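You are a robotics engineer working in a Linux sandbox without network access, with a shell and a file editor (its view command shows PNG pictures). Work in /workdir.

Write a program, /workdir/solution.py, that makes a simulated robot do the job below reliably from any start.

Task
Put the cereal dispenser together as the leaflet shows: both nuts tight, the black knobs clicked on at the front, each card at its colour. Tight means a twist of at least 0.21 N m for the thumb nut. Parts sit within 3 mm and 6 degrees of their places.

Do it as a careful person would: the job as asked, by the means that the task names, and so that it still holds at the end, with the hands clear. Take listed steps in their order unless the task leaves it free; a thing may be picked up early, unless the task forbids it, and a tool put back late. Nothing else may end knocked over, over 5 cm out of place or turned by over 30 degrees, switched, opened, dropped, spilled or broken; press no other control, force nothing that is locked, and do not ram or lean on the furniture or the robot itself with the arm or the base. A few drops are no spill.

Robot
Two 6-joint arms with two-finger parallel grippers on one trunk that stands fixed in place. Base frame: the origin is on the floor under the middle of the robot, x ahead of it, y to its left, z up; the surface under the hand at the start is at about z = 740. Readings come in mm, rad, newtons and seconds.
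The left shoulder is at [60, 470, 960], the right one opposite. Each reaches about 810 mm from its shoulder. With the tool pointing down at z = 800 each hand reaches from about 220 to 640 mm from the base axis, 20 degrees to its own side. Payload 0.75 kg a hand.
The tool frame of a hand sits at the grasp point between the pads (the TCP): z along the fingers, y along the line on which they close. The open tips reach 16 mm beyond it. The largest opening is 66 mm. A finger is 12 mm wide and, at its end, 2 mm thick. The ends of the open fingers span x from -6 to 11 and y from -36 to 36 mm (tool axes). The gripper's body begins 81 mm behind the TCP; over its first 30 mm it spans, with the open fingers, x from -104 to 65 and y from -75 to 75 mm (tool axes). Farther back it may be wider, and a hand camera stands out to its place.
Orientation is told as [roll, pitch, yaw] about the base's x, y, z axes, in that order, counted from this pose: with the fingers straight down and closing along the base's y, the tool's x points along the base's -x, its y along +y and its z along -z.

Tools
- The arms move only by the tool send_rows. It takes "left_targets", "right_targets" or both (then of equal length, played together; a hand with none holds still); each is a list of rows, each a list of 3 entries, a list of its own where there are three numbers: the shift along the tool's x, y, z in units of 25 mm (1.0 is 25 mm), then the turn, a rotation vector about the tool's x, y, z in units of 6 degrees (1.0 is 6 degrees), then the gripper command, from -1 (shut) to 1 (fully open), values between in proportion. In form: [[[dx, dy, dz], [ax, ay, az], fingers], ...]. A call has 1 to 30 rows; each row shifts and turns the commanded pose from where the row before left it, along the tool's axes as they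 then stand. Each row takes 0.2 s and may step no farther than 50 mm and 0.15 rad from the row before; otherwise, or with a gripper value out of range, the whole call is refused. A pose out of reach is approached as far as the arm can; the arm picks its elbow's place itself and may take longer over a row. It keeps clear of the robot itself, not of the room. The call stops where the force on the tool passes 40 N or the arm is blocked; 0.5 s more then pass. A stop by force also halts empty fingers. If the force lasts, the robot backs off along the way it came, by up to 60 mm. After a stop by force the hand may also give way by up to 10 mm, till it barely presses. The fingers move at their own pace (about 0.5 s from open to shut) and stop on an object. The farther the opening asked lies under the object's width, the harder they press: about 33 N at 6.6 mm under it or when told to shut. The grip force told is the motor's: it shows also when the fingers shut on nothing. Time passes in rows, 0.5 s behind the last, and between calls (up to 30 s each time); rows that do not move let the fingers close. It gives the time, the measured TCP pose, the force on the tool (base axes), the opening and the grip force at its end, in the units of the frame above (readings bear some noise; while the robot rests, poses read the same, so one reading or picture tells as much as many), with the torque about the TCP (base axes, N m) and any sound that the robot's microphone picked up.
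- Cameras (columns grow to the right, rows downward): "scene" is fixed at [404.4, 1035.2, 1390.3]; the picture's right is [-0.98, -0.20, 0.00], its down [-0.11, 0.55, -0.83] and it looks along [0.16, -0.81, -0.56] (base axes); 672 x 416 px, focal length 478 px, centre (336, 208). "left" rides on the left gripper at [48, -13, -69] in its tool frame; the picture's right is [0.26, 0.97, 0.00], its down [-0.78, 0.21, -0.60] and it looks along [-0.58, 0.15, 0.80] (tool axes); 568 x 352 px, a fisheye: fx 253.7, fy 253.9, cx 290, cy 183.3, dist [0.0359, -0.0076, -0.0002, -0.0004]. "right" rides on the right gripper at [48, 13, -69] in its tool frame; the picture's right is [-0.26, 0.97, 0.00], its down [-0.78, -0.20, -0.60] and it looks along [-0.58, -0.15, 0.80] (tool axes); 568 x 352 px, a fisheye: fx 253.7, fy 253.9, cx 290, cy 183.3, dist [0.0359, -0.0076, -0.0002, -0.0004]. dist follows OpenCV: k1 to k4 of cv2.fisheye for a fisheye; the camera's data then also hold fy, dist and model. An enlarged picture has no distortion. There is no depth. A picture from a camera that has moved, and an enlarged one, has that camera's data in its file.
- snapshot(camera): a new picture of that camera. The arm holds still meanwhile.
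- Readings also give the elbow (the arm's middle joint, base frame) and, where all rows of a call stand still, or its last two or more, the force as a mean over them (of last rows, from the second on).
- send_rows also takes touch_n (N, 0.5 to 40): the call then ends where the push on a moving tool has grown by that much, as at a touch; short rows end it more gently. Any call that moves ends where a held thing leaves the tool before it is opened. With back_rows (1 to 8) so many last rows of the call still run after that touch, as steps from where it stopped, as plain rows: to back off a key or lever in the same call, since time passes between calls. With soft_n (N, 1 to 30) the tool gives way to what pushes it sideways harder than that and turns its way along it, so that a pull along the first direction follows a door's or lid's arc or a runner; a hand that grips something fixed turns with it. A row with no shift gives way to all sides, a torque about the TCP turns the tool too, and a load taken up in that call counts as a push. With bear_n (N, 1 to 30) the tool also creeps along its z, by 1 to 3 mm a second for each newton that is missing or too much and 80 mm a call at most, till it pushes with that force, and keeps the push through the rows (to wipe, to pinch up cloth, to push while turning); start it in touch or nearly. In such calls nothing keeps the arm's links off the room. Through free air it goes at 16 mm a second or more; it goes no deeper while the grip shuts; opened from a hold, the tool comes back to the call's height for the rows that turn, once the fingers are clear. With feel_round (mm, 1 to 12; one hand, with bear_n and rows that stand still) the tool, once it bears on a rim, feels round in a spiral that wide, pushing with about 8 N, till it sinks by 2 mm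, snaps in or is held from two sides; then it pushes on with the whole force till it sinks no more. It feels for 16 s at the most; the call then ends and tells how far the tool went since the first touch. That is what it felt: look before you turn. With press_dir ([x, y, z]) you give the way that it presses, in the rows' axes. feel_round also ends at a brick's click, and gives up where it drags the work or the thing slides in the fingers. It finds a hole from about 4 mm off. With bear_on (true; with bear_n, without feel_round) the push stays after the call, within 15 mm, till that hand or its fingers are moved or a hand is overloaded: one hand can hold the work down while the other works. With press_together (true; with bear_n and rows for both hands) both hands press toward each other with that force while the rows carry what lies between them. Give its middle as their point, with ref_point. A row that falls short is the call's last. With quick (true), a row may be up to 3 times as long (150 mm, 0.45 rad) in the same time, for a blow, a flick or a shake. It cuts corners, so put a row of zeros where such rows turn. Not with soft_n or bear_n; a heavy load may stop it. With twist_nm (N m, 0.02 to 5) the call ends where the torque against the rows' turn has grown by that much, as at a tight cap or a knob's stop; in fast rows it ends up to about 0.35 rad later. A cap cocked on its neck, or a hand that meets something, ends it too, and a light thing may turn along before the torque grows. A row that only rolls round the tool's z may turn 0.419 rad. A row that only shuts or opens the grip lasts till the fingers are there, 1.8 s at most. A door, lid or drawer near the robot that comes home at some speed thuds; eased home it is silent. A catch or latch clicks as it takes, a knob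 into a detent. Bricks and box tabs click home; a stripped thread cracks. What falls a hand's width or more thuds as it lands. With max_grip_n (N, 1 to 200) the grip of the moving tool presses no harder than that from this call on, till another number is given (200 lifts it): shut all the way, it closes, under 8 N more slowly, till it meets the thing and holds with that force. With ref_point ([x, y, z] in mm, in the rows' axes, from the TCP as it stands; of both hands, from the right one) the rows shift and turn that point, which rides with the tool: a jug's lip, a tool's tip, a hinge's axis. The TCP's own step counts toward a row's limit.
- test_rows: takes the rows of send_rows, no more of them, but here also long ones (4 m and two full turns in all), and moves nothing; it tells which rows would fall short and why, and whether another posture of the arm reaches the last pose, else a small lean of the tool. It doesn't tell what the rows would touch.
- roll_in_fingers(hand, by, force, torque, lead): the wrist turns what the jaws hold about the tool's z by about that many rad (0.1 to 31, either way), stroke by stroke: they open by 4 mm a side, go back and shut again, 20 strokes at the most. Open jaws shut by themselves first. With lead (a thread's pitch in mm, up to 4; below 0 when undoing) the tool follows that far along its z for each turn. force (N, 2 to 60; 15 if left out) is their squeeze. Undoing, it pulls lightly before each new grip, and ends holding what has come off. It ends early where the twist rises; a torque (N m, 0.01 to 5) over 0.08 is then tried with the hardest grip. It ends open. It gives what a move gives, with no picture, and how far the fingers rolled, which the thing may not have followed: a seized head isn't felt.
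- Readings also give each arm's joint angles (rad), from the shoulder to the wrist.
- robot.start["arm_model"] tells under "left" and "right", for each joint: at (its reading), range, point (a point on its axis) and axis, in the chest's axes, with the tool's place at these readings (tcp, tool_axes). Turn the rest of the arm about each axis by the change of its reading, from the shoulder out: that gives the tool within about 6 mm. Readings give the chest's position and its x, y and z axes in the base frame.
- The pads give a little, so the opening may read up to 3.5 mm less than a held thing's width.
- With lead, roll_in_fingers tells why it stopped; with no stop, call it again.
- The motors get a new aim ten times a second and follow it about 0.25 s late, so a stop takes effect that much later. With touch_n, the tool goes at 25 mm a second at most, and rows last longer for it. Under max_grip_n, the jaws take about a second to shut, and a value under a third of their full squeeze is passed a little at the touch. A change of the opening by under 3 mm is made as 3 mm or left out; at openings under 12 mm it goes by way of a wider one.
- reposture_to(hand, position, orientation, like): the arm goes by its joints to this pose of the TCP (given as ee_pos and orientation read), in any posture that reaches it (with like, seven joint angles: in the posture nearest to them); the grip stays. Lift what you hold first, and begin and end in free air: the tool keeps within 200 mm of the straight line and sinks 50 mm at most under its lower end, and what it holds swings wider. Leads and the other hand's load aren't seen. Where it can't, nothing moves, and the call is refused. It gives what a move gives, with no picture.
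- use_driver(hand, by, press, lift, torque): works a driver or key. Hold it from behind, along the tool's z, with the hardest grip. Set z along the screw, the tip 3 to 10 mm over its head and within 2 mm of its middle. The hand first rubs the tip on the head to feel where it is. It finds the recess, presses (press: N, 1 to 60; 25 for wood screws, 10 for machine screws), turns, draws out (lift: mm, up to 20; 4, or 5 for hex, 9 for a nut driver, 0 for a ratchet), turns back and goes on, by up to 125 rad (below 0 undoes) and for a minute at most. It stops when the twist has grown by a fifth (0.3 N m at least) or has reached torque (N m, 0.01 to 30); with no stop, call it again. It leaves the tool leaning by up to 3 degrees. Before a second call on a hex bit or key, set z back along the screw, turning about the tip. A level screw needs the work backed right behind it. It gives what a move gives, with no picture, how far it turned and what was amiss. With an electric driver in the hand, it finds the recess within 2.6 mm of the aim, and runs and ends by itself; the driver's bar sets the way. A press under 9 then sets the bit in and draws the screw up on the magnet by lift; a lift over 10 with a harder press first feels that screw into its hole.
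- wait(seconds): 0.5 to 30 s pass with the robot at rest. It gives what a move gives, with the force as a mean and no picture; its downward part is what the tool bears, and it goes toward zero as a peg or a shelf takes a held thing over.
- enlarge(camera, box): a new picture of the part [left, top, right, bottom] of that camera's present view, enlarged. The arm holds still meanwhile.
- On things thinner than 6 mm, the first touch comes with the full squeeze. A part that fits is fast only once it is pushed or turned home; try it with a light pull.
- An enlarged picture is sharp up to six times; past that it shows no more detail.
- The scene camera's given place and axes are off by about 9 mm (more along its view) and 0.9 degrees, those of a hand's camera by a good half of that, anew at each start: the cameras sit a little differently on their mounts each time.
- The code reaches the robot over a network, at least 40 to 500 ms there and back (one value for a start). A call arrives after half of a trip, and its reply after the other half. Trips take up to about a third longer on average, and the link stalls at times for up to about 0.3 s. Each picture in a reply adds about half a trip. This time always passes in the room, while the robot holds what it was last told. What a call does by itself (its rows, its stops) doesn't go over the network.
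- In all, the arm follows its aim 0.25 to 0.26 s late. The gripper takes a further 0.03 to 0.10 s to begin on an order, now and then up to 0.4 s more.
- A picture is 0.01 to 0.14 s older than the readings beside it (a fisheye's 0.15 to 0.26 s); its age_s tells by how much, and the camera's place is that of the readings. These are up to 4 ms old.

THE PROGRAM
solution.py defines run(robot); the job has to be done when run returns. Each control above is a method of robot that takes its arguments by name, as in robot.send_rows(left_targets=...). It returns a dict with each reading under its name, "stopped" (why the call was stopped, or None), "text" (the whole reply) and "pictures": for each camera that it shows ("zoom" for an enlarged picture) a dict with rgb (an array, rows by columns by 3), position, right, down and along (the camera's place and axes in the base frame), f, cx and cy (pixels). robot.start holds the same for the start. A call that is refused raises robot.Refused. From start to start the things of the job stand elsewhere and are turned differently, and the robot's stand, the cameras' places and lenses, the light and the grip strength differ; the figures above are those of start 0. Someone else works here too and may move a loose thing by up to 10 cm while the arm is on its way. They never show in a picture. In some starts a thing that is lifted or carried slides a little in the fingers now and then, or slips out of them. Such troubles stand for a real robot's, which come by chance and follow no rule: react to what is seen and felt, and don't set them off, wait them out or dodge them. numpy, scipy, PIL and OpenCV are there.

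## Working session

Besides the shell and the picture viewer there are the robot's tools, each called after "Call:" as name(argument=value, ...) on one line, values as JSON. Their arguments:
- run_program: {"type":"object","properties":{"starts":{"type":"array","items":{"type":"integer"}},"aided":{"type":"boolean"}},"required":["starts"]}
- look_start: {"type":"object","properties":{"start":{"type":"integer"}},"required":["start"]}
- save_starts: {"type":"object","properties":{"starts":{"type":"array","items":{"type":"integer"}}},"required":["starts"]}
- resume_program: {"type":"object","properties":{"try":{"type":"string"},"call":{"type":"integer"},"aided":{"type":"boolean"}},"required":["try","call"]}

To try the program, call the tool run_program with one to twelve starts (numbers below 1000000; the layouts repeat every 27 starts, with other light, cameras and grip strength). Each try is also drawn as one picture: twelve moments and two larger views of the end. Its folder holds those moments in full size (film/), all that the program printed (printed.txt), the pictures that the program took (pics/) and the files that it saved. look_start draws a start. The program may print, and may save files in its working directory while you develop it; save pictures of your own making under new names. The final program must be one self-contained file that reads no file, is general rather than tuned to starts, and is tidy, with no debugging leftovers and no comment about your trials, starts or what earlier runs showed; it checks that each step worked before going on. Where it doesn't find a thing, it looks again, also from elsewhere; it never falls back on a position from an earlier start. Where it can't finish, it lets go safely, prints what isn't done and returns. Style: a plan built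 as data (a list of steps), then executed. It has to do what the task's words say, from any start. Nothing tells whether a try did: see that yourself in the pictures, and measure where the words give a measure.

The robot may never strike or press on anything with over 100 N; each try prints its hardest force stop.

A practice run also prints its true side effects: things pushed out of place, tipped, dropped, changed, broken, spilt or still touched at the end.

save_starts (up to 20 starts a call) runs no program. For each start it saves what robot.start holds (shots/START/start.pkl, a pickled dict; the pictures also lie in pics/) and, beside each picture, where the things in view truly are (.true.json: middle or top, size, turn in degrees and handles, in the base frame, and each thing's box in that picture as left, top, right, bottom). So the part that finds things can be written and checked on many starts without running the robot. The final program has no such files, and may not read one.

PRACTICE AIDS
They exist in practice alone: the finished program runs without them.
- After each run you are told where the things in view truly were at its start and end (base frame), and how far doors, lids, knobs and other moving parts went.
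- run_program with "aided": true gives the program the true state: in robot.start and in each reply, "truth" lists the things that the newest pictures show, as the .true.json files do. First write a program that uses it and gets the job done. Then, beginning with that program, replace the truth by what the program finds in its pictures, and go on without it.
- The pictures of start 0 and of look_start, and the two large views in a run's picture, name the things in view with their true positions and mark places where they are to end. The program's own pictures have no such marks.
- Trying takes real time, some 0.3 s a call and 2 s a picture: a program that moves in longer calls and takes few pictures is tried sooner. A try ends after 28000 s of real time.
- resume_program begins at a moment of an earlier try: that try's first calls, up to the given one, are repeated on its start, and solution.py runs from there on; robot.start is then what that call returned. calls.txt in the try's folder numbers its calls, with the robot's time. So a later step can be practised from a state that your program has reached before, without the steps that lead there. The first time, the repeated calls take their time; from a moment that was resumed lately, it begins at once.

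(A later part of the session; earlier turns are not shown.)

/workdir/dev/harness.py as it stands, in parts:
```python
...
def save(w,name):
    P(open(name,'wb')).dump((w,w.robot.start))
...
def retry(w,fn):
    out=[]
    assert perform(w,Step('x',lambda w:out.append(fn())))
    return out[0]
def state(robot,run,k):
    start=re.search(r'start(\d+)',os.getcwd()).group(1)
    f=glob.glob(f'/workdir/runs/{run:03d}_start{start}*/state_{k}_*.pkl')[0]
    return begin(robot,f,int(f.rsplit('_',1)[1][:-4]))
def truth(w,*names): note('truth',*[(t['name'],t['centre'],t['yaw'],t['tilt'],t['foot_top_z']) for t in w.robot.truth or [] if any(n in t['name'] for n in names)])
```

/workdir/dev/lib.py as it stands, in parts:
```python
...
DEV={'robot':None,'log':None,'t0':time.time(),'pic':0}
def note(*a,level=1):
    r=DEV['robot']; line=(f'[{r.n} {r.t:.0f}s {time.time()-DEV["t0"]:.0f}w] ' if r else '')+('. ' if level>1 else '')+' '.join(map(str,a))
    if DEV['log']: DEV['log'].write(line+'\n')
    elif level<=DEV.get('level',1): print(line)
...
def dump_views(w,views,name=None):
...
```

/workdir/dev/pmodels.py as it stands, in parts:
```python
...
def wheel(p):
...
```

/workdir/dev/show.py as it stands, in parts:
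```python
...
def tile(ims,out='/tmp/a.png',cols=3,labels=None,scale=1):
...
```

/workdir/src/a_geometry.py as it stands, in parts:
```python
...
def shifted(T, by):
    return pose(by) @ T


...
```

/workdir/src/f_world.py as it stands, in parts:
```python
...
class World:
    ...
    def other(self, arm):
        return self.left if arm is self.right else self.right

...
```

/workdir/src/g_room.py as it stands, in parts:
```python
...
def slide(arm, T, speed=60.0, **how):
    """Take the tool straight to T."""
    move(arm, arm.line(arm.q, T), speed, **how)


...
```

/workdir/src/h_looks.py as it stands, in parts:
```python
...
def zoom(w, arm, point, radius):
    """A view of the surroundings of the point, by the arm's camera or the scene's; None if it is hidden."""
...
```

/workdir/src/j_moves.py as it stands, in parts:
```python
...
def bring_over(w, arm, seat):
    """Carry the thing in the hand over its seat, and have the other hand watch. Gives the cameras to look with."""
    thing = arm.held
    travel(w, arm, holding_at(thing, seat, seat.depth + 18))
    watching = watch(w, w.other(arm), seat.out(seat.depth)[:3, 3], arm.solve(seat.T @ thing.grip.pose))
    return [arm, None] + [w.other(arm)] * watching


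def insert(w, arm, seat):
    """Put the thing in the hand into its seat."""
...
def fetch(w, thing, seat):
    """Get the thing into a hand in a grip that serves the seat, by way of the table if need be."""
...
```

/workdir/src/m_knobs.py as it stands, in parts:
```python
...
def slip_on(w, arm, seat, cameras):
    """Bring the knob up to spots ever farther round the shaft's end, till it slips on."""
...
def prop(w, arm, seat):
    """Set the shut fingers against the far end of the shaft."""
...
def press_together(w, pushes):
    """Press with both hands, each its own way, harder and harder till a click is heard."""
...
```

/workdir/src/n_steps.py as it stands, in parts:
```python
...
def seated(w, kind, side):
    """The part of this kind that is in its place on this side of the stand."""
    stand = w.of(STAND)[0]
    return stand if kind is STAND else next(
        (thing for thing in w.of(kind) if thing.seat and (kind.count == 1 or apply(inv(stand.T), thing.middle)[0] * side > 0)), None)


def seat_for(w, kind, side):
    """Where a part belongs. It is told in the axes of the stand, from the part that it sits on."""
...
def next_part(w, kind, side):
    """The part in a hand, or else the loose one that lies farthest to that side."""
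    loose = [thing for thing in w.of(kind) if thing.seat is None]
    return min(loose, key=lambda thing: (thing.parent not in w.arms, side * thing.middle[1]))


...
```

```bash
cd /workdir; cat src/k_stand.py src/l_nuts.py src/m_knobs.py src/n_steps.py
```

```text
# ------------------------------------------------------------------------------------------------
# Bringing the stand within reach of both hands. It is too heavy to lift, so it is drawn by its posts.
# ------------------------------------------------------------------------------------------------

HOME = np.array([430.0, 0.0, -math.pi / 2])      # x, y and yaw
HOME_PLAY = np.array([14.0, 18.0, 4 * DEG])
TRAIL = 230.0       # how far behind the drawn post the stand pivots


def post_of(states, k):
    """Where a post is, for stands at (x, y, yaw), as complex numbers."""
    return states[..., 0] + 1j * states[..., 1] + np.exp(1j * states[..., 2]) * (k * POST + 1j * AXIS)


def trailing(states, k, goals, steps):
    """The stand's (x, y, yaw) while a post is drawn straight to each goal, and the angle to the pull at first."""
    start = post_of(states, k)[..., None]
    way, share = goals[..., None] - start, np.linspace(0, 1, steps)
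    first = wrap(states[..., 2:] + (k < 0) * math.pi - np.angle(way))
    yaw = states[..., 2:] + 2 * np.arctan(np.tan(first / 2) * np.exp(-np.abs(way) * share / TRAIL)) - first
    centre = start + way * share - np.exp(1j * yaw) * (k * POST + 1j * AXIS)
    return np.stack([centre.real, centre.imag, yaw], -1), np.abs(first[..., 0])


def from_home(states):
    return np.abs(np.concatenate([states[..., :2] - HOME[:2], wrap(states[..., 2:] - HOME[2])], -1)) / HOME_PLAY


class Obstacles:
    """Which things, as bits, a stand at some (x, y, yaw) would come near. Bit 0 is for the table's edge."""
    GRID, TURNS = Grid(5.0), 60

    def __init__(self, w, stand, things):
        blank = np.zeros(self.GRID.size, np.int32)
        self.bits = np.array([self.GRID.paint(blank + 1, w.table, 0)] * self.TURNS)
        margins = [np.clip(gap(stand.footprint, thing.footprint) - 8, -4, 18) for thing in things]
        edges = [np.array(side) for side in zip(w.table, np.roll(w.table, 1, 0))]
        nearby = [(edge, -30, 1) for edge in edges] + [(t.footprint, m, 2 << k) for k, (t, m) in enumerate(zip(things, margins))]
        for turn, bits in enumerate(self.bits):
            for polygon, margin, bit in nearby:
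                corners = rect(143 + margin, 65 + margin, 0) @ rz(turn * math.pi / self.TURNS).T
                bits |= self.GRID.paint(blank.copy(), (polygon[:, None] + corners[:, :2]).reshape(-1, 2), bit)

    def __call__(self, states):
        cells = self.GRID.cells(states)
        return self.bits[np.rint(states[..., 2] / math.pi * self.TURNS).astype(int) % self.TURNS, cells[..., 0], cells[..., 1]]


def plan_drags(w, stand, fixed):
    """Drags that bring the stand home with little to clear away: (post, states on the way, things in the way)."""
    things = [thing for thing in w.things if thing is not stand and thing.parent is None]
    obstacles = Obstacles(w, stand, things)
    barred = 1 + sum(2 << k for k, thing in enumerate(things) if thing in fixed)
    shoulders = np.array([complex(*arm.shoulder[:2]) for arm in w.arms])
    steps = (np.array([50, 100, 170])[:, None] * np.exp(2j * math.pi * np.arange(16) / 16)).ravel()
    beside_home = (np.array([-8, 0, 25])[:, None] + 1j * np.array([0, -12, 12, -28, 28, -50, 50, -80, 80, -120, 120])).ravel()
    states, costs, plans = np.array([[*stand.T[:2, 3], yaw_of(stand.T)]]), np.zeros(1), [[]]
    met, best = obstacles(HOME[None]) & ~barred, (math.inf, None)
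    for _ in range(9):
        options = []
        for k in (-1, 1):
            posts = post_of(states, k)[:, None]
            goals = np.hstack([posts + steps, posts * 0 + post_of(HOME, k) + beside_home])
            paths, angles = trailing(states[:, None], k, goals, 14)
            far = np.maximum(np.abs(goals[..., None] - shoulders), np.abs(posts[..., None] - shoulders)).min(-1)
            bits = np.bitwise_or.reduce(obstacles(paths[:, :, 1:]), axis=2)
            turns, lengths = np.abs(paths[:, :, -1, 2] - paths[:, :, 0, 2]), np.abs(goals - posts)
            good = (far < 705) & (bits & barred == 0) & (turns < 1.1) & (lengths > 8) & ((angles < 2.0) | (lengths < 40))
            cost = costs[:, None] + 1 + lengths / 400 + np.maximum(0, far - 640) / 100 + np.maximum(0, angles - 1.7)
            options.append((np.nonzero(good)[0], np.full(good.sum(), k), paths[good], bits[good], cost[good]))
        source, post, paths, bits, cost = (np.concatenate(column) for column in zip(*options))
        ends, met_now = paths[:, -1], met[source] | bits
        total = cost + 2.0 * np.bitwise_count(met_now)
        miss = from_home(ends).max(1)
        left = sum(np.abs(post_of(ends, k) - post_of(HOME, k)) for k in (-1, 1)) / 150 + np.abs(wrap(ends[:, 2] - HOME[2]))
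        order = np.argsort(total + np.where(miss < 0.75, 0.3 * miss, 1 + left))
        order = order[np.sort(np.unique(np.rint(ends[order] / [14, 14, 0.1]), axis=0, return_index=True)[1])][:300]
        plans = [plans[source[i]] + [(post[i], paths[i], bits[i])] for i in order]
        states, costs, met = ends[order], cost[order], met_now[order]
        arrived = [(total[i] + 0.3 * miss[i], plan) for i, plan in zip(order, plans) if miss[i] < 0.75]
        best = min([best] + arrived, key=lambda option: option[0])
        if not len(order) or total[order].min() + 1 > best[0]:
            break
    if best[1] is None:
        raise Trouble("no way was found to bring the stand within reach")
    return [(k, path, [thing for i, thing in enumerate(things) if bits & (2 << i)]) for k, path, bits in best[1]]


def drag(w, stand, k, states):
    """Draw the stand by a post through these (x, y, yaw), or as far as a hand can."""
    poses, options = [on_table(*state) for state in states], []
    rooms = {arm: Room(w, arm, gone=[stand], alone=True) for arm in w.arms}
    for cost, arm, grip in holds(w, stand):
        if apply(grip.pose, PAD)[0] * k > 0:
            path = [arm.solve(shifted(T @ grip.pose, 2 * UP)) for T in poses]
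            count = next((i for i, q in enumerate(path) if q is None or np.abs(q - path[max(0, i - 1)]).max() > 0.5
                          or (i % 2 and not rooms[arm].clear(q, grip.opening))), len(path))
            last = taking(arm, poses[count - 1], grip) if count > 2 else None
            if last is not None:
                ends = [T @ grip.pose for T in (poses[0], poses[count - 1])]
                across = unit(ends[1][:3, 3] - ends[0][:3, 3]) @ ends[0][:3, 1]      # a pull along the fingers may slip
                options.append((cost + last + len(path) - count - 3 * abs(across), arm, grip, path[:count]))
    if not options:
        raise Trouble("no hand reaches the stand's post")
    _, arm, grip, path = min(options, key=lambda option: option[0])
    make_room(w, arm, path[::3] + path[-1:])
    approach(w, arm, stand, grip)
    note("drag", k, arm.side, len(path), states[0] * [1, 1, 57], states[len(path) - 1] * [1, 1, 57])  #dbg
    length = apart(arm.tool(path[0]), arm.tool(path[-1]))[0]
    lag = np.zeros(3)
    for piece in np.array_split(path[1:], min(len(path) - 1, 1 + length // 30)) + [path[-1:]]:
        ahead = [arm.solve(shifted(arm.tool(q), lag)) for q in piece]
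        if any(q is None for q in ahead) or arm.follow(ahead, 50, learn=False, start=arm.goal) or not holding(arm, grip):
            break
        lag = np.clip(lag + 0.8 * (arm.tool(piece[-1]) - arm.T)[:3, 3] * [1, 1, 0], -25, 25)
        note("  dragging", (twist_of(arm.T @ inv(arm.tool(piece[-1])), arm.T[:3, 3]) * [1, 1, 1, 57, 57, 57]).round(1), lag.round(), arm.force, arm.width)  #dbg
    slipped = 0.0 if holding(arm, grip) else 35.0
    arm.follow([arm.q], 30, learn=False, start=arm.goal)
    T = arm.T @ inv(grip.pose)
    T = blend(T, stand.T, min(0.7, slipped / (1 + apart(T, stand.T)[0])))
    arm.grip(grip.opening)
    note("  let go", (twist_of(arm.T @ inv(T @ grip.pose), arm.T[:3, 3]) * [1, 1, 1, 57, 57, 57]).round(1))  #dbg
    w.rest(stand, T, 6 + slipped / 3, 0.5)
    w.loosen(stand, 0, 5 * ON_TABLE[1], stand.T @ pose((k * POST, AXIS, 0)))
    slide(arm, shifted(arm.T, grip.lift * UP), 80, learn=False)
    if observe(w, [stand], stand.middle, 190, [None, arm], starts=64)[0][0] < 0.45:
        find_again(w, stand, stand.middle)
    note("dragged to", stand.T[:2, 3], round(yaw_of(stand.T) / DEG, 1), "hand said", T[:2, 3], round(yaw_of(T) / DEG, 1))  #dbg


def bring_stand(w):
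    stand = w.of(STAND)[0]
    fixed = w.of(LEAFLET) + w.of(RACK)
    for _ in range(30):
        if from_home(np.array([*stand.T[:2, 3], yaw_of(stand.T)])).max() < 1:
            return
        drags = plan_drags(w, stand, fixed)
        note("drags", *[(int(k), (path[-1] * [1, 1, 57]).round(), [t.kind.name for t in things]) for k, path, things in drags])  #dbg
        k, states, in_the_way = drags[0]
        if not in_the_way:
            drag(w, stand, k, states)
            continue
        swept = [apply(on_table(*state), rect(158, 80, 0))[:, :2] for _, path, _ in drags for state in path[1:]]
        for thing in sorted(in_the_way, key=lambda thing: (thing.parent not in w.arms, -thing.kind.shape.radius)):
            way = way_aside(w, thing, holds(w, thing), swept)
            note("aside", thing.kind.name, way and (round(way[0], 1), way[1].side, way[2].tilt, way[3].T[:2, 3].round()))  #dbg
            if way:
                take(w, way[1], thing, way[2])
                set_down(w, way[1], way[3])
                break
        else:
            fixed = fixed + in_the_way
    raise Trouble("the stand didn't get to its place")
# ------------------------------------------------------------------------------------------------
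# Screwing a thumb nut down, stroke by stroke, and measuring the twist that it ends with.
# ------------------------------------------------------------------------------------------------

STROKE = 7 * math.pi / 8        # how far the wrist rolls either way from its middle
FREE_RUN = 2 * math.pi * THREAD / PITCH - 1.6       # how far a nut is sure to turn before it meets the bridge
TWIST = 0.28        # N m, beyond the wrist's own friction


def round_nut(nut, yaw):
    """The tool's pose with the nut between the pads."""
    R = nut.parent.T[:3, :3] @ aimed(yaw - yaw_of(nut.parent.T))
    return pose(apply(nut.T, (0, 0, 10)) - R @ CENTRED, R)


def take_hold(w, arm, nut):
    """With the open fingers round the nut, wind the wrist back, centre it anew and grip."""
    arm.jog(np.zeros(6), learn=False)
    arm.roll(-STROKE - arm.sign * arm.aim[5], 0.41)
    w.loosen(nut.parent, ON_TABLE[0], 0.4 * ON_TABLE[1])
    if max(observe(w, [nut.parent, *w.of(BRIDGE), nut], nut.middle, 45, [arm, None])[0][1:]) < 0.35:
        raise Trouble("the nut was not seen on its stud")
    T = round_nut(nut, yaw_of(arm.T @ pose(R=DOWN)))
    miss = twist_of(inv(T) @ arm.T, CENTRED)
    if norm(miss[:2]) > 1 or abs(miss[2]) > 1.5 or norm(miss[3:5]) > 1.3 * DEG:
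        arm.poise(T, CENTRED, 5, tolerance=0.6, tries=4)
        arm.lower(arm.T[2, 3] - T[2, 3])
    if not 24 < arm.grip(0) < 30:
        raise Trouble("the fingers missed the nut")
    arm.lower(0.6)
    note("hold nut", (twist_of(inv(T) @ arm.T, CENTRED) * [1, 1, 1, 57, 57, 57]).round(1), arm.width, arm.squeeze, "turned", round(nut.turned, 2))  #dbg


def stroke(arm, nut, felt):
    """Turn the nut on till the stroke ends, it is tight or the fingers slip. Gives the most twist that it took.

    Near the end it goes in small steps, and the torques felt after them are added to the list."""
    start, twist, biting = arm.T, 0.0, 0
    while (left := STROKE - arm.sign * arm.aim[5]) > 0.05:
        before, step = arm.q[5], min(left, max(0.07, FREE_RUN - nut.turned))
        stopped = arm.roll(step, 0.3, **({"twist_nm": 0.22} if step > 0.3 else {}))
        turn = min(arm.sign * (arm.q[5] - before), FREE_RUN + 1.6 - nut.turned)
        nut.turned, nut.local = nut.turned + turn, nut.local @ pose((0, 0, -PITCH * turn / 2 / math.pi))
        if step < 0.1:
            felt.append(-arm.torque @ arm.T[:3, 2])
            twist = max(twist, felt[-1] - np.clip(np.median(felt[:9]), 0.05, 0.16))
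            biting += twist > 0.1
        note("twist", round(step, 2), round(nut.turned, 2), round(-arm.torque @ arm.T[:3, 2], 2), round(twist, 2), arm.width, (twist_of(inv(start) @ arm.T, CENTRED)[:3]).round(1), level=2)  #dbg
        if stopped or twist >= TWIST or biting > 9 or norm((arm.T - start)[:2, 3]) > 3.5 or arm.width < 24:
            break
    return twist


def tighten(w, nut):
    """Screw down a nut that sits on its stud. Gives the twist that it was left with."""
    arm = w.nearer(nut.middle)
    poses = [shifted(round_nut(nut, yaw), 30 * UP) for yaw in ALL_ROUND]
    reached = [(q, T) for T in poses if (q := arm.solve(T)) is not None]
    if not reached:
        raise Trouble("the nut is out of reach")
    make_room(w, arm, [q for q, _ in reached[::2]])
    T = min(reached, key=lambda way: abs(arm.sign * way[0][5] + 2.4))[1]
    travel(w, arm, T, 44)
    w.loosen(nut.parent, ON_TABLE[0], 0.4 * ON_TABLE[1])
    observe(w, [nut.parent, *w.of(BRIDGE), nut], nut.middle, 70, [arm, None])
    slide(arm, shifted(round_nut(nut, yaw_of(T @ pose(R=DOWN))), 4 * UP), 50)
    twist, felt = 0.0, []
    for _ in range(12):
        take_hold(w, arm, nut)
        twist = max(twist, stroke(arm, nut, felt))
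        arm.grip(44)
        note("stroke", round(twist, 2), round(nut.turned, 2))  #dbg
        if twist >= TWIST:
            break
    slide(arm, shifted(arm.T, 35 * UP), 70, learn=False)
    w.loosen(nut.parent, 2 * ON_TABLE[0], ON_TABLE[1])
    if twist < TWIST - 0.04:
        raise Trouble("the nut is not tight")
    return twist
# ------------------------------------------------------------------------------------------------
# Clicking a knob on: one hand slips it onto the shaft, the other holds against the shaft's far end.
# ------------------------------------------------------------------------------------------------

STIFFNESS = np.array([160, 600, 450, 150, 200, 60]) * 1e3       # of the joints, in N mm per rad
SHAFT = 81.0


def slip_on(w, arm, seat, cameras):
    """Bring the knob up to spots ever farther round the shaft's end, till it slips on."""
    knob = arm.held
    for k, spot in enumerate(spots(15, 0.7)):
        if k % 3 == 0:
            line_up(w, arm, seat, cameras, seat.depth + 9)
        T = holding_at(knob, seat, seat.depth + 3, spot)
        slide(arm, T, 25)
        arm.settle(T, 0.6, knob.local[:3, 3], 3)
        note("before", spot, (offset(knob, seat) * [1, 1, 1, 57, 57, 57]).round(2))  #dbg
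        if push_in(arm, seat, spot) < 5 and is_seated(seat, check_fit(w, arm, seat, cameras)):
            return
        slide(arm, holding_at(knob, seat, seat.depth + 9, offset(knob, seat)[:2]), 40, learn=False)
    raise Trouble("the knob didn't go onto its shaft")


def propping(w, arm, seat):
    """The easiest pose of the tool at which the shut fingers meet the far end of the knob's shaft."""
    room, end = Room(w, arm), seat.out(SOCKET - SHAFT)[:3, 3]
    corners, ways = np.vstack(jaws_shape(0).hulls), []
    for swing, tilt, roll in itertools.product((25, 40, 55, 70), (80, 65, 50, 35), ALL_ROUND[::2]):
        R = aimed(math.atan2(*seat.inward[1::-1]) + arm.sign * (90 + swing) * DEG, tilt * DEG) @ rz(roll)
        first = corners[np.argmin(corners @ R.T @ seat.inward)]
        T = pose(end - R @ first, R)
        cost = first[2] > 15 and strain(arm, [shifted(T, back * seat.inward) for back in (12, 0, 25)], room, 0)
        if cost and room.leeway(arm.solve(T), 0) > 35:
            ways.append((cost + 2 * (1 + R[:, 2] @ seat.inward), T))
    if not ways:
        raise Trouble("no hand gets behind the wheel")
    return cheapest(ways)[0][1]


def prop(w, arm, seat):
    """Set the shut fingers against the far end of the shaft."""
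    local = inv(seat.T) @ propping(w, arm, seat)
    over = arm.solve(seat.out(-25) @ local)
    move(arm, route(w, arm, over, WIDE, 30), 220, opening=0)
    observe(w, [*w.of(STAND), seat.base], seat.base.middle, 70, [arm, None])
    slide(arm, seat.out(-8) @ local, 40)
    arm.settle(seat.out(-8) @ local, 1.0, tries=2)
    slide(arm, seat.out(1) @ local, 25, learn=False)


def press_together(w, pushes):
    """Press with both hands, each its own way, harder and harder till a click is heard."""
    starts, heard = {arm: (arm.q, arm.aim) for arm in pushes}, sum(arm.clicks for arm in pushes)
    yielding = {arm: arm.slopes(apply(arm.T, PAD))[:3, :6].T @ way / STIFFNESS for arm, way in pushes.items()}
    aims = {arm: arm.q + arm.lead(arm.q, np.zeros(6)) for arm in pushes}

    def send(count):
        rows = {f"{arm.side}_targets": arm.rows(np.linspace(arm.aim, aims[arm], count + 1)[1:], arm.opening) for arm in pushes}
        reply = w.robot.send_rows(**rows)
        for arm in pushes:
            arm.read(reply)
            if reply["stopped"]:
                arm.lose_aim()
        return reply["stopped"]

    for _ in range(14):
        for arm in pushes:
            aims[arm] = aims[arm] + 3 * yielding[arm] + 0.6 * (starts[arm][0] - arm.q) * (np.arange(6) > 0)
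        stopped = send(2)
        note("press", *[f"{arm.side} dq {(1000 * (arm.q - starts[arm][0])).round()} aim {(1000 * (arm.aim - arm.q)).round()} dx {(arm.T - arm.tool(starts[arm][0]))[:3, 3].round(1)} F {arm.force}" for arm in pushes])  #dbg
        if DEV.get('each'): DEV['each']()  #dbg
        clicked = sum(arm.clicks for arm in pushes) > heard
        if stopped or clicked or max(norm(arm.force) for arm in pushes) > 35:
            break
    aims = {arm: arm.q + arm.lead(arm.q, np.zeros(6)) for arm in pushes}
    send(6)
    for arm in pushes:
        arm.way, arm.goal = np.zeros(6), arm.q
    return clicked
# ------------------------------------------------------------------------------------------------
# The steps, and the plan.
# ------------------------------------------------------------------------------------------------

LEFT, RIGHT, MIDDLE = -1, 1, 0


def seated(w, kind, side):
    """The part of this kind that is in its place on this side of the stand."""
    stand = w.of(STAND)[0]
    return stand if kind is STAND else next(
        (thing for thing in w.of(kind) if thing.seat and (kind.count == 1 or apply(inv(stand.T), thing.middle)[0] * side > 0)), None)


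def seat_for(w, kind, side):
    """Where a part belongs. It is told in the axes of the stand, from the part that it sits on."""
    on, where, depth, play = {
        PAN: (STAND, (0, AXIS, 6.8), 7, 1.0),
        CARD: (STAND, (side * STATION, SLOT, 8), 12, 0.5),
        BRIDGE: (STAND, (0, AXIS, POST_TOP), STUD_TOP - POST_TOP, 0.6),
        NUT: (STAND, (side * POST, AXIS, BRIDGE_TOP + THREAD), STUD_TOP - BRIDGE_TOP - THREAD, 0.1),
        CHUTE: (BRIDGE, (side * STATION, 0, CHUTE_FOOT - POST_TOP), 24, 0.5),
        WHEEL: (CHUTE, (0, -PADDLES, 35), 49, 1.5),
        KNOB: (CHUTE, (0, -PADDLES - 38.5 + SOCKET, 55), SOCKET + 2, 0.5),
        HOPPER: (CHUTE, (0, 0, 76), 8, 0.5),
        LID: (HOPPER, (0, 0, 98 - 7.7), 7.7, 1.5),
    }[kind]
    base = seated(w, on, side)
    turn = round(yaw_of(inv(base.T) @ w.of(STAND)[0].T) / (math.pi / 2)) * math.pi / 2
    return Seat(base, pose(R=rz(turn)) @ pose(where, rx(math.pi / 2 * (kind is KNOB))), depth, play)


def next_part(w, kind, side):
    """The part in a hand, or else the loose one that lies farthest to that side."""
    loose = [thing for thing in w.of(kind) if thing.seat is None]
    return min(loose, key=lambda thing: (thing.parent not in w.arms, side * thing.middle[1]))


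def fit_part(w, kind, side):
    thing = next_part(w, kind, side)
    insert(w, *fetch(w, thing, seat_for(w, kind, side)))


def tighten_nut(w, side):
    print(f"A thumb nut is tight with {tighten(w, seated(w, NUT, side)):.2f} N m.")


def shades(w, things, points):
    """The colours at these points of each thing, on a scale that brightness shifts evenly."""
    middle = np.mean([apply(thing.T, spot).mean(0) for thing, spot in zip(things, points)], 0)
    views = [zoom(w, None, middle, 110)]
    for arm in sorted(w.arms, key=lambda arm: norm(arm.shoulder - middle)):
        if not arm.held and watch(w, arm, middle):
            views = observe(w, list(dict.fromkeys(things)), middle, 100, [arm, None])[1]
            break
    for view in filter(None, views):
        colours = [w.recall(view).colour(apply(thing.T, spot), thing.body, w.bodies([thing])) for thing, spot in zip(things, points)]
        if all(colour is not None for colour in colours):
            note("colours", things[0].kind.name, view_name(w, view), *colours)  #dbg
            return np.log(np.array(colours) + 22)
    raise Trouble(f"the colours on the {things[0].kind.name} were not seen")


def match_cards(w):
    """Learn on which side of the stand each card belongs, from its colour and those of the labels."""
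    across = np.linspace(-25, 25, 13)
    face = np.array(list(itertools.product(across, (-2.1, 2.1), (26, 30, 34, 38))))
    label = np.array(list(itertools.product(across, (-65.3,), (7.5, 9, 11, 13, 14.5))))
    cards = shades(w, w.of(CARD), [face, face])
    labels = shades(w, w.of(STAND) * 2, [label + (side * STATION, 0, 0) for side in (LEFT, RIGHT)])
    differences = [pair[0] - pair[1] - 0.7 * (pair[0] - pair[1]).mean() for pair in (cards, labels)]
    note("card differences", *differences)  #dbg
    w.cards = dict(zip((LEFT, RIGHT), w.of(CARD)[::1 if differences[0] @ differences[1] > 0 else -1]))


def fit_card(w, side):
    insert(w, *fetch(w, w.cards[side], seat_for(w, CARD, side)))


def recover(w):
    """Get the hands out of whatever went wrong, and find again what has slipped out of them."""
    for arm in w.arms:
        arm.rest()
        thing = arm.held
        if thing and holding(arm, thing.grip):
            continue
        arm.held = None
        if arm.opening < 1:
            arm.grip(min(WIDE, arm.width + 16))
        if thing:
            w.rest(thing, thing.T, 3, 3).missing = True
    for thing in w.things:
        if thing.missing:
            find_again(w, thing, thing.middle)


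@dataclass
class Step:
    name: str
    action: object
    details: tuple = ()


def both(name, action, *details):
    return [Step(f"{word} {name}", action, (*details, side)) for word, side in (("left", LEFT), ("right", RIGHT))]


PLAN = [
    Step("finding the parts", survey),
    Step("stand within reach", bring_stand),
    Step("crumb pan in its recess", fit_part, (PAN, MIDDLE)),
    Step("telling the cards' colours", match_cards),
    *both("card in its slot", fit_card),
    Step("bridge on the posts", fit_part, (BRIDGE, MIDDLE)),
    *both("thumb nut on its stud", fit_part, NUT),
    *both("thumb nut tight", tighten_nut),
    *both("chute in the bridge", fit_part, CHUTE),
    *both("wheel in its chute", fit_part, WHEEL),
    *both("hopper on its chute", fit_part, HOPPER),
    *both("lid on its hopper", fit_part, LID),
]


def perform(w, step):
    """Do a step, trying again after trouble. Tells whether it is done."""
    for attempt in range(6):
        try:
            if attempt:
                recover(w)
            step.action(w, *step.details)
            return True
        except (Trouble, w.robot.Refused) as trouble:
            print(f"{step.name}: {trouble}")
            note("TROUBLE", step.name, trouble)  #dbg
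    return False
```

```bash
cd /workdir; cat dev/fake.py; cat dev/ed.py dev/lg dev/sl; ls; ls runs | tail -20; df -h . | tail -1; W=260 dev/sl 027_start36 838 2000 | tail -40
```

```text
from lib import *
import lib,lay,random
NAMES={'cereal stand':STAND,'crumb pan':PAN,'bridge board':BRIDGE,'cereal chute':CHUTE,'paddle wheel':WHEEL,'cereal hopper':HOPPER,'hopper lid':LID,'thumb nut':NUT,'wheel knob':KNOB}
class R: pass
STAT={}
def follow(self,path,speed=220.,opening=None,learn=True,**k):
    STAT['t']=STAT.get('t',0)+.2*len(self.paced(np.array([self.q,*path]),speed))+.7; self.q=np.array(path[-1]); self.aim=self.goal=self.q
    if opening is not None and not self.held: self.width=self.opening=opening
def grip(self,o,**k):
    self.opening=o; self.width=o or 20; return self.width
lib.Arm.follow=follow; lib.Arm.grip=grip
lib.holding=lambda a,g:True
lib.observe=lambda w,things,*a,**k:([1]*len(things),[])
lib.right_way_round=lambda v,k,T,o:T
lib.sink=lambda arm,seat,to,aside=0:(slide(arm,seat.out(0)@inv(arm.held.local)),True)[1]
def world(s,seed=0):
    rng=np.random.default_rng(seed+s); r=R(); r.start=pickle.load(open(f'/workdir/shots/{s}/start.pkl','rb')); w=World(r)
    for a in w.arms:
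        a.nudge(rng.normal(size=24)*ARM_DOUBT*.6); a.q=a.solve(parked(a))
    cards=[]
    for t in lay.layout(s):
        c=t['centre']; T=on_table(c[0],c[1],t['yaw']*DEG)
        if t['name']=='name card':
            if all(norm(T[:2,3]-P[:2,3])>20 for P in cards): cards.append(T)
            continue
        k=NAMES[t['name']]
        if all(norm(T[:2,3]-x.T[:2,3])>15 for x in w.of(k)): w.rest(Thing(k),T,1,1)
    T=cards[0].copy(); T[:3,3]=(cards[0][:3,3]+cards[-1][:3,3])/2; w.rest(Thing(FULL_RACK),T,1,1)
    for k in KIT:
        while len(w.of(k))<k.count:
            T=on_table(rng.uniform(380,560),rng.uniform(-380,-150),rng.uniform(0,6))
            if all(gap(k.footprint(T),x.footprint)>15 for x in w.things): w.rest(Thing(k),T,1,1)
    x=w.of(PAN)[0].T[0,3]+370; y=w.of(BRIDGE)[0].T[1,3]+340
    while True:
        T=on_table(x,y,-math.pi/2)
        if all(gap(LEAFLET.footprint(T),t.footprint)>10 for t in w.things): break
        x+=5
    w.rest(Thing(LEAFLET),T,1,1)
    w.table=surely_table(w); unpack_rack(w)
    return w
def draw(w,label=''):
    im=np.full((280,480,3),255,np.uint8); P=lambda p:np.array([240-p[:,1]*.36,280-(p[:,0]-180)*.36]).T.astype(np.int32)
    for t in w.things: cv2.polylines(im,[P(t.footprint)],True,{STAND:(0,0,0),WHEEL:(255,0,0),CHUTE:(0,160,0),HOPPER:(0,128,255)}.get(t.kind,(160,100,0)),1)
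    cv2.polylines(im,[P(w.table)],True,(200,200,200))
    cv2.putText(im,label,(5,20),0,.5,(0,0,0)); return im
if __name__=='__main__':
    lines=[]; verbose=len(sys.argv)==2
    def nt(*a,level=1):
        if a[0] in('ways','aside','drags','drag'): lines.append(a); verbose and print('  ',*a)
    lib.note=nt; ims=[]
    for s in (map(int,sys.argv[1:]) if sys.argv[1:] else range(27)):
        w=world(s); lines.clear(); t0=time.time(); STAT.clear(); res='ok'
        try:
            bring_stand(w); ims.append(draw(w,str(s)))
            for kind,side in [(PAN,0),(CARD,-1),(CARD,1),(BRIDGE,0)]+[(k,sd) for k in (NUT,CHUTE,WHEEL,KNOB,HOPPER,LID) for sd in(-1,1)]:
                fit_part(w,kind,side)
        except Trouble as e:
            res=str(e)
            if verbose: raise
        ways=[a for a in lines if a[0]=='ways']
        print(s,res,'| drags',sum(a[0]=='drag' for a in lines),'aside',[a[1]+('' if a[2] else '!') for a in lines if a[0]=='aside'],'| staged',[a[1] for a in ways if a[4] and (not a[3] or a[3][0]>=a[4][0]+.5)],'max',max([a[3][0] for a in ways if a[3]],default=0),round(time.time()-t0),'s cpu',round(STAT.get('t',0)),'s',flush=True)
    if ims: tile(ims,'/tmp/a.png',4)
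def sub(f,a,b,n=1):
    f='/workdir/src/'+[x for x in __import__('os').listdir('/workdir/src') if x.startswith(f+'_')][0] if len(f)==1 else f
    s=open(f).read(); assert a in s,(f,a); open(f,'w').write(s.replace(a,b) if n==0 else s.replace(a,b,n))
def between(f,a,b,new):
    f='/workdir/src/'+[x for x in __import__('os').listdir('/workdir/src') if x.startswith(f+'_')][0] if len(f)==1 else f
    s=open(f).read(); i=s.index(a); j=s.index(b,i) if b else len(s); open(f,'w').write(s[:i]+new+s[j:])
#!/bin/bash
# lg RUN [pattern]
for d in /workdir/runs/$1*; do echo "== $(basename $d)"; grep -v '\] \. \|CREEP' $d/log.txt | grep -E "${2:-.}" | sed -E 's/ +/ /g; s/\[ /[/g; s/np\.float64//g; s/array//g; s/ [0-9]+w\]/]/' | cut -c1-${W:-170}; done
#!/bin/bash
# sl DIR FROM TO [all]  : log lines with call numbers in [FROM, TO]
awk -v a=$2 -v b=$3 '{n=substr($1,2)+0; if(n>=a&&n<=b) print}' /workdir/runs/$1/log.txt | grep -v CREEP | if [ -z "$4" ]; then grep -v '\] \. '; else grep -vE "${X:-\. poise|\. twist}"; fi | sed -E 's/ +/ /g; s/\[ /[/g; s/np\.float64//g; s/array//g; s/ [0-9]+w\]/]/' | cut -c1-${W:-170}
dev
lay.py
mont.py
pics
runs
shots
solution.py
src
start0
020_start3
020_start7
020_start9
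021_start3
022_start3
023_start3
024_start3
025_start28
025_start32
025_start33
025_start36
025_start38
025_start46
026_start28
026_start30
026_start33
026_start36
026_start38
026_start46
027_start36
/dev/vda        252G  5.7G   76G   7% /
[859 1291s] in hand knob [1.9 0. 0.1 0.4 -0.8 0.6] [0.75 0.52 0.53]
[859 1291s] check fit knob [1.82 0.45 16.3 0.33 -0.1 -0.55]
[865 1299s] poised [0. 0.] 1.2 [1.02 -0.84 14.69 -0.02 0.03 -0.37]
[866 1300s] lower [-0.6 -0.9 13. -0. 0.3 -0.4] [-1.5 1.4 -1.7]
[867 1301s] lower [-2.3 -0.6 10.9 -0. 0.6 -0.3] [-1.4 0.4 -2.1]
[868 1302s] lower [-2.9 -0.8 10.6 -0.1 0.7 -0.3] [-2.7 4.5 -0.5]
[869 1303s] lower [-2.7 -0.8 10.6 -0.1 0.7 -0.3] [-2.3 -0.2 -2.4]
[872 1303s] in hand knob [1.9 0. 0.2 0.5 -0.9 0.7] [0.76 0.69 0.68 0.51]
[872 1303s] look [-2.8 -0.9 10.6 -0.2 0.8 -0.5] rel [-1.5 -0.8 12.1 0.3 1.9 -7.4] wheel [2.8 1. 0.2 -0.5 -10.3 -0.9]
[872 1303s] truth ('cereal stand', [422.0, -2.0, 806.0], -90.0, 0, [740.0, 873.0]) ('cereal chute', [443.0, 56.0, 875.0], -90.0, 0, [833.0, 917.0]) ('paddle wheel', [435.0, 56.0, 888.0], -91.0, 90, [864.0, 912.0]) ('cereal chute', [443.0, -60.0, 875.0], -90.0,
[873 1306s] push 6 [0.2 0.3 5.9 -0.1 0.1 0.1] [-4.7 9. 4.5] None time: 1305.7
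[876 1306s] in hand knob [1.5 -0. 0.7 0.1 -0.5 0.8] [0.74 0.69 0.6 0.55]
[876 1306s] look [0.5 -0.2 5.6 0.4 -0.1 0.1] rel [0.7 -0.2 7.3 0.4 -0.3 -6.4] wheel [3. 1.4 0.3 -0. -9.9 0.4]
[876 1306s] truth ('cereal stand', [422.0, -2.0, 806.0], -90.0, 0, [740.0, 873.0]) ('cereal chute', [443.0, 56.0, 875.0], -90.0, 0, [833.0, 917.0]) ('paddle wheel', [436.0, 56.0, 888.0], -90.0, 90, [864.0, 912.0]) ('cereal chute', [443.0, -60.0, 875.0], -90.0,
[877 1308s] push 3 [0.2 -0.2 3.9 -0.1 -0.1 -0. ] [-2. 2.4 -7.8] None time: 1308.3
[878 1310s] push 0 [2.2 1.4 0.9 0.2 -0.2 -0.1] [-4.8 9.4 4.3] None time: 1309.6
[881 1310s] in hand knob [1.4 -0. 0.8 -0. -0.6 1. ] [0.74 0.7 0.61 0.58]
[881 1310s] look [2.3 1.3 0.7 0.2 -0.3 -0.2] rel [1. 0.6 2.1 0.8 -1.9 -7.5] wheel [3.6 1. 0.7 -0.8 -10.7 1.3]
[881 1310s] truth ('cereal stand', [422.0, -2.0, 806.0], -90.0, 0, [740.0, 873.0]) ('cereal chute', [443.0, 56.0, 875.0], -89.0, 0, [833.0, 917.0]) ('paddle wheel', [435.0, 55.0, 888.0], -88.0, 89, [864.0, 913.0]) ('cereal chute', [443.0, -60.0, 875.0], -90.0,
[882 1312s] push -3 [1.4 0.9 -1.8 0. -0.1 -0.1] [-4.9 11. 4.4] None time: 1311.9
[883 1313s] push -6 [2.6 1.5 -3.2 0.1 -0.3 -0.1] [-8.7 10.9 5.2] None time: 1313.3
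[886 1313s] in hand knob [1.6 0. 0.7 -0. -0.5 1.2] [0.75 0.66 0.55 0.54]
[886 1313s] look [2.4 1.3 -3.1 0.2 -0.3 -0.3] rel [1. 0.4 -0.4 0.7 -1.2 -7.5] wheel [3.9 1.7 0.9 -0.5 -10.7 0.7]
[886 1313s] truth ('cereal stand', [422.0, -2.0, 806.0], -90.0, 0, [740.0, 873.0]) ('cereal chute', [444.0, 55.0, 876.0], -90.0, 1, [833.0, 919.0]) ('paddle wheel', [436.0, 55.0, 889.0], -89.0, 89, [864.0, 914.0]) ('cereal chute', [443.0, -60.0, 875.0], -90.0,
[887 1316s] push -9 [3.5 0.6 -3.3 -0. -0.5 -0.3] [-15.2 14.3 6.6] None time: 1315.7
[888 1317s] push -12 [4.2 1.4 -4.6 0.1 -0.5 -0.1] [-16.7 16.6 8. ] None time: 1317.1
[891 1317s] in hand knob [1.7 0.1 0.6 0. -0.3 1.2] [0.76 0.29 0.41 0.57]
[891 1317s] look [3.7 1.2 -4.6 0.1 -0.3 0. ] rel [0.6 -0.4 -1. 0.9 -0.8 -4.4] wheel [4.6 3.1 1.5 -0.8 -8. 0.1]
[891 1317s] truth ('cereal stand', [423.0, -2.0, 807.0], -90.0, 0, [740.0, 874.0]) ('cereal chute', [445.0, 54.0, 877.0], -90.0, 3, [833.0, 920.0]) ('paddle wheel', [437.0, 53.0, 890.0], -90.0, 89, [866.0, 913.0]) ('cereal chute', [444.0, -60.0, 875.0], -90.0,
[892 1320s] push -15 [4.3 2.1 -7.4 0.2 -0.5 0.1] [-18.1 15.5 8.4] None time: 1319.7
[893 1321s] push -18 [4.5 3.8 -10.4 0.3 -0.4 0.3] [-17.8 15.5 8.6] None time: 1321.1
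[896 1321s] in hand knob [1.8 0.1 0.5 0.1 -0.1 1.2] [0.4 0.18 0.22 0.57]
[896 1321s] look [4.6 4. -10.4 0.4 -0.3 0.2] rel [1. 1.4 -3.7 1.3 -0.7 -3.6] wheel [5.1 4.5 2.6 -0.8 -7.3 0.1]
[896 1321s] truth ('cereal stand', [425.0, -2.0, 809.0], -90.0, 3, [740.0, 878.0]) ('cereal chute', [450.0, 54.0, 878.0], -90.0, 4, [833.0, 923.0]) ('paddle wheel', [443.0, 52.0, 891.0], -90.0, 88, [867.0, 916.0]) ('cereal chute', [449.0, -60.0, 876.0], -90.0,
[897 1324s] push -21 [3.4 3.6 -15.4 0.1 -0.4 0.3] [-15.4 11.5 7.4] None time: 1323.8
[900 1324s] in hand knob [1.8 0. 0.3 0.1 -1.9 1.1] [0.18 0.14 0.19 0.57]
[900 1324s] look [3.7 3.3 -15.1 -1.4 -1.3 0.4] rel [0.1 0.2 -7. -0.6 -0.3 -2.5] wheel [5.1 4.8 3.1 -0.7 -6.4 -1.1]
[900 1324s] truth ('cereal stand', [429.0, -1.0, 808.0], -93.0, 1, [740.0, 876.0]) ('cereal chute', [454.0, 53.0, 878.0], -92.0, 6, [833.0, 924.0]) ('paddle wheel', [447.0, 52.0, 891.0], -91.0, 89, [868.0, 915.0]) ('cereal chute', [449.0, -60.0, 876.0], -92.0,
[906 1330s] truth ('cereal stand', [428.0, -1.0, 806.0], -93.0, 0, [740.0, 873.0]) ('cereal chute', [451.0, 56.0, 875.0], -92.0, 0, [833.0, 917.0]) ('paddle wheel', [443.0, 57.0, 888.0], -91.0, 90, [864.0, 912.0]) ('cereal chute', [446.0, -59.0, 875.0], -92.0,
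[906 1330s] END bri[452,0,105,-92] sta[432,1,0,-93] chu[456,57,93,88] rac[347,-354,0,-83] lid[533,431,0,69] lid[638,-430,0,69] chu[450,-59,93,88] whe[450,53,131,-93] whe[440,-58,129,-93] pan[452,-1,7,-92] lea[720,233,0,-82] hop[562,-245,0,87] hop[276,327,0,90]
```

View /workdir/start0/pics/000_scene.png

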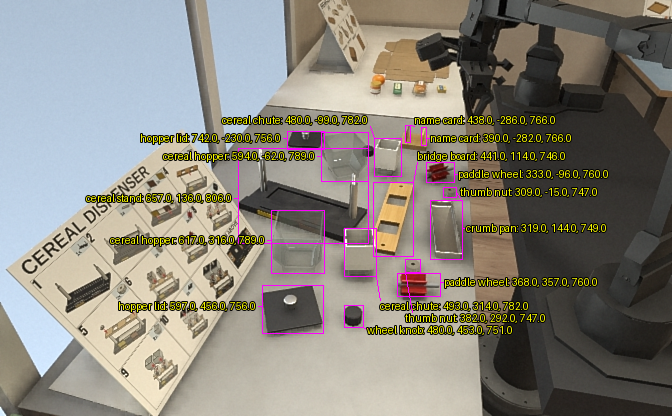

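```bash
cd /workdir; ls pics dev | head -100; ls runs | head -30 | tr '\n' ' '; ls runs/001*/ runs/001*/pics | head -60
```

```text
dev:
KEEP
__pycache__
base.py
calib.pkl
calib.py
calib2.py
ed.py
fake.py
fing.py
fing2.py
fing3.py
fing4.py
fkfit.py
harness.py
hy.py
hy2.py
lay.py
lg
lib.py
m8.py
m8b.py
m8c.py
m8d.py
meas.py
measure.py
mv1.py
mv2.py
pmodels.py
q1.py
rect.py
remodel.py
s12.py
show.py
sl
t1.py
t2.py
t3.py
t4.py
t5.py
t6.py
t7.py
v8.py
vf.py

pics:
003_start0 004_start0 005_start12 005_start16 005_start2 005_start25 006_start25 007_start12 007_start25 007_start52 008_start14 008_start8 009_start12 009_start16 009_start25 010_start12 010_start16 011_start12 012_start0 012_start1 012_start10 012_start14 012_start15 012_start22 012_start26 012_start29 012_start4 012_start5 013_start42 013_start43 ls: cannot access 'runs/001*/': No such file or directory
ls: cannot access 'runs/001*/pics': No such file or directory
```

```bash
cd /workdir; ls runs/003_start0 runs/003_start0/pics | head -80; ls runs/004_start0 runs/004_start0/pics | head -50; ls pics -la | head; ls /tmp/*.png /tmp/*.jpg 2>/dev/null | head -30
```

```text
runs/003_start0:
calls.txt
film
film.png
pics
printed.txt
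solution.py

runs/003_start0/pics:
000_left.json
000_left.png
000_right.json
000_right.png
000_scene.json
000_scene.png
001_zoom.json
001_zoom.png
002_zoom.json
002_zoom.png
003_zoom.json
003_zoom.png
004_zoom.json
004_zoom.png
005_zoom.json
005_zoom.png
006_zoom.json
006_zoom.png
007_zoom.json
007_zoom.png
008_zoom.json
008_zoom.png
009_zoom.json
009_zoom.png
010_zoom.json
010_zoom.png
011_zoom.json
011_zoom.png
runs/004_start0:
calls.txt
film
film.png
pics
printed.txt
solution.py

runs/004_start0/pics:
000_left.json
000_left.png
000_right.json
000_right.png
000_scene.json
000_scene.png
067_left.json
067_left.png
068_zoom.json
068_zoom.png
069_zoom.json
069_zoom.png
070_zoom.json
070_zoom.png
total 8
drwxr-xr-x 2 agent agent 4096 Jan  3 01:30 .
drwxr-xr-x 8 agent agent 4096 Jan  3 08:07 ..
/tmp/a.png
/tmp/b.png
```

```bash
cd /workdir; cat > /tmp/t.py <<'E'
import sys; sys.path.insert(0,'/workdir/dev')
import cv2,glob
from show import tile
ims=[cv2.resize(cv2.imread(f)[:,:,::-1],(336,208)) for f in sorted(glob.glob('/workdir/runs/003_start0/pics/*zoom.png'))]
tile(ims,'/tmp/a.png',4)
E
python3 /tmp/t.py; cat dev/show.py
```

```text
import numpy as np, cv2
def tile(ims,out='/tmp/a.png',cols=3,labels=None,scale=1):
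    ims=[cv2.resize(i,None,fx=scale,fy=scale,interpolation=cv2.INTER_AREA if scale<1 else cv2.INTER_CUBIC) if scale!=1 else i for i in ims]
    h=max(i.shape[0] for i in ims);w=max(i.shape[1] for i in ims);rows=(len(ims)+cols-1)//cols
    m=np.zeros((h*rows,w*cols,3),np.uint8)
    for k,i in enumerate(ims):
        if i.ndim==2: i=np.dstack([i]*3)
        y,x=k//cols*h,k%cols*w; m[y:y+i.shape[0],x:x+i.shape[1]]=i
        if labels: cv2.putText(m,str(labels[k]),(x+4,y+16),0,0.5,(0,0,0),3); cv2.putText(m,str(labels[k]),(x+4,y+16),0,0.5,(255,255,0),1)
    cv2.imwrite(out,m[:,:,::-1])
```

View /tmp/a.png

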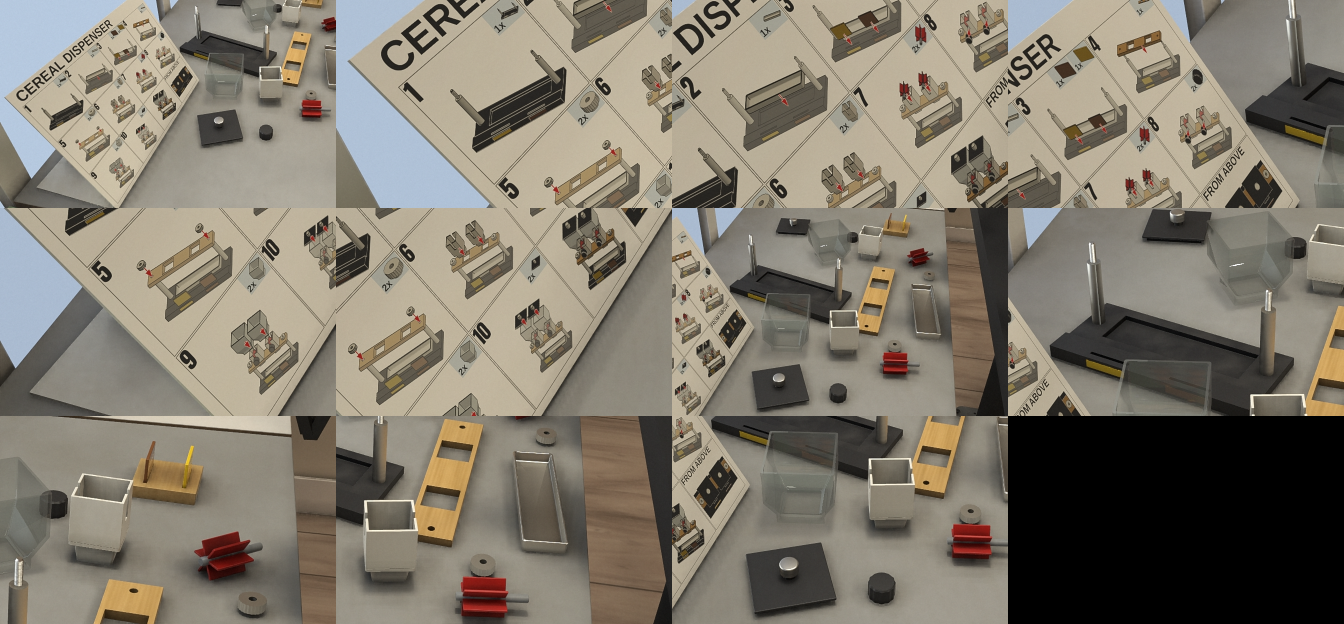

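```bash
cd /workdir; cat > solution.py <<'E'
import sys
sys.path.insert(0,'/workdir/dev')
from harness import *
def run(robot):
    w=state(robot,27,14)
    try:
        side=LEFT; stand=w.of(STAND)[0]
        knob=next_part(w,KNOB,-side); arm,seat=retry(w,lambda:fetch(w,knob,seat_for(w,KNOB,side)))
        helper=w.other(arm)
        cameras=bring_over(w,arm,seat); chute=seat.base; wheel=seated(w,WHEEL,side)
        slip_on(w,arm,seat,cameras); truth(w,'stand','chute','paddle','knob')
        w.exp=(arm,seat); save(w,f'state_50_{w.robot.n}.pkl')
        prop(w,helper,seat)
        def each():
            views=[zoom(w,a,wheel.middle,70) for a in (helper,None)]; dump_views(w,views,'press'); truth(w,'stand','chute','paddle','knob')
        each(); save(w,f'state_51_{w.robot.n}.pkl')
        lib.DEV['each']=each
        note('clicked',press_together(w,{arm:seat.inward,helper:-seat.inward})); each()
        slide(helper,shifted(helper.T,25*seat.inward),50,learn=False); each()
    except Exception: note('ERROR',traceback.format_exc())
E
cat runs/027_start36/calls.txt | sed -n '836,842p' | cut -c1-150
```

```text
836 1258.6 s send_rows
837 1258.7 s enlarge
838 1258.7 s enlarge
839 1262.9 s send_rows
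840 1262.9 s snapshot
841 1263.0 s enlarge
842 1263.2 s enlarge
```

Call:
resume_program(try="027_start36", call=838, aided=true)

```text
start 36: the program ran to its end; ended at 1344 s after 86 calls; force stops 1, the hardest at 40 N; side effects: cd knob1 is still touched; picture: runs/028_start36/film.png
truly, at the start (base frame, mm): cereal stand middle [622.0, -99.0, 806.0], turned -178.0 degrees; crumb pan middle [305.0, -14.0, 749.0], turned -90.0 degrees; bridge board middle [405.0, 11.0, 746.0], turned -91.0 degrees; cereal chute middle [390.0, 280.0, 782.0], turned 176.0 degrees; paddle wheel middle [339.0, 207.0, 760.0], turned -93.0 degrees; cereal hopper middle [570.0, 158.0, 789.0], turned 148.0 degrees; hopper lid middle [527.0, 431.0, 756.0], turned 159.0 degrees; cereal chute middle [477.0, -527.0, 782.0], turned -20.0 degrees; paddle wheel middle [364.0, -238.0, 760.0], turned -79.0 degrees; cereal hopper middle [557.0, -245.0, 789.0], turned 177.0 degrees; hopper lid middle [635.0, -431.0, 756.0], turned 159.0 degrees; name card middle [323.0, -357.0, 766.0], turned -83.0 degrees; name card middle [371.0, -351.0, 766.0], turned -83.0 degrees; thumb nut middle [316.0, 130.0, 747.0], turned -99.0 degrees; wheel knob middle [467.0, 206.0, 751.0], turned 4.0 degrees; thumb nut middle [367.0, -167.0, 747.0], turned -27.0 degrees
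truly, at the end (base frame, mm): cereal stand middle [422.0, -2.0, 806.0], turned -90.0 degrees; crumb pan middle [441.0, -3.0, 756.0], turned 90.0 degrees; bridge board middle [443.0, -2.0, 851.0], turned 90.0 degrees; cereal chute middle [442.0, 56.0, 876.0], turned -91.0 degrees; paddle wheel middle [433.0, 57.0, 889.0], turned -92.0 degrees; cereal hopper middle [271.0, 327.0, 789.0], turned -180.0 degrees; hopper lid middle [527.0, 431.0, 756.0], turned 159.0 degrees; cereal chute middle [443.0, -60.0, 875.0], turned -90.0 degrees; paddle wheel middle [432.0, -60.0, 888.0], turned -90.0 degrees; cereal hopper middle [557.0, -245.0, 789.0], turned 177.0 degrees; hopper lid middle [635.0, -431.0, 756.0], turned 159.0 degrees; name card middle [369.0, 57.0, 769.0], turned -90.0 degrees; name card middle [368.0, -59.0, 769.0], turned -91.0 degrees; thumb nut middle [443.0, 123.0, 864.0], turned -82.0 degrees; wheel knob middle [467.0, 206.0, 751.0], turned 4.0 degrees; thumb nut middle [441.0, -127.0, 864.0], turned -93.0 degrees
```

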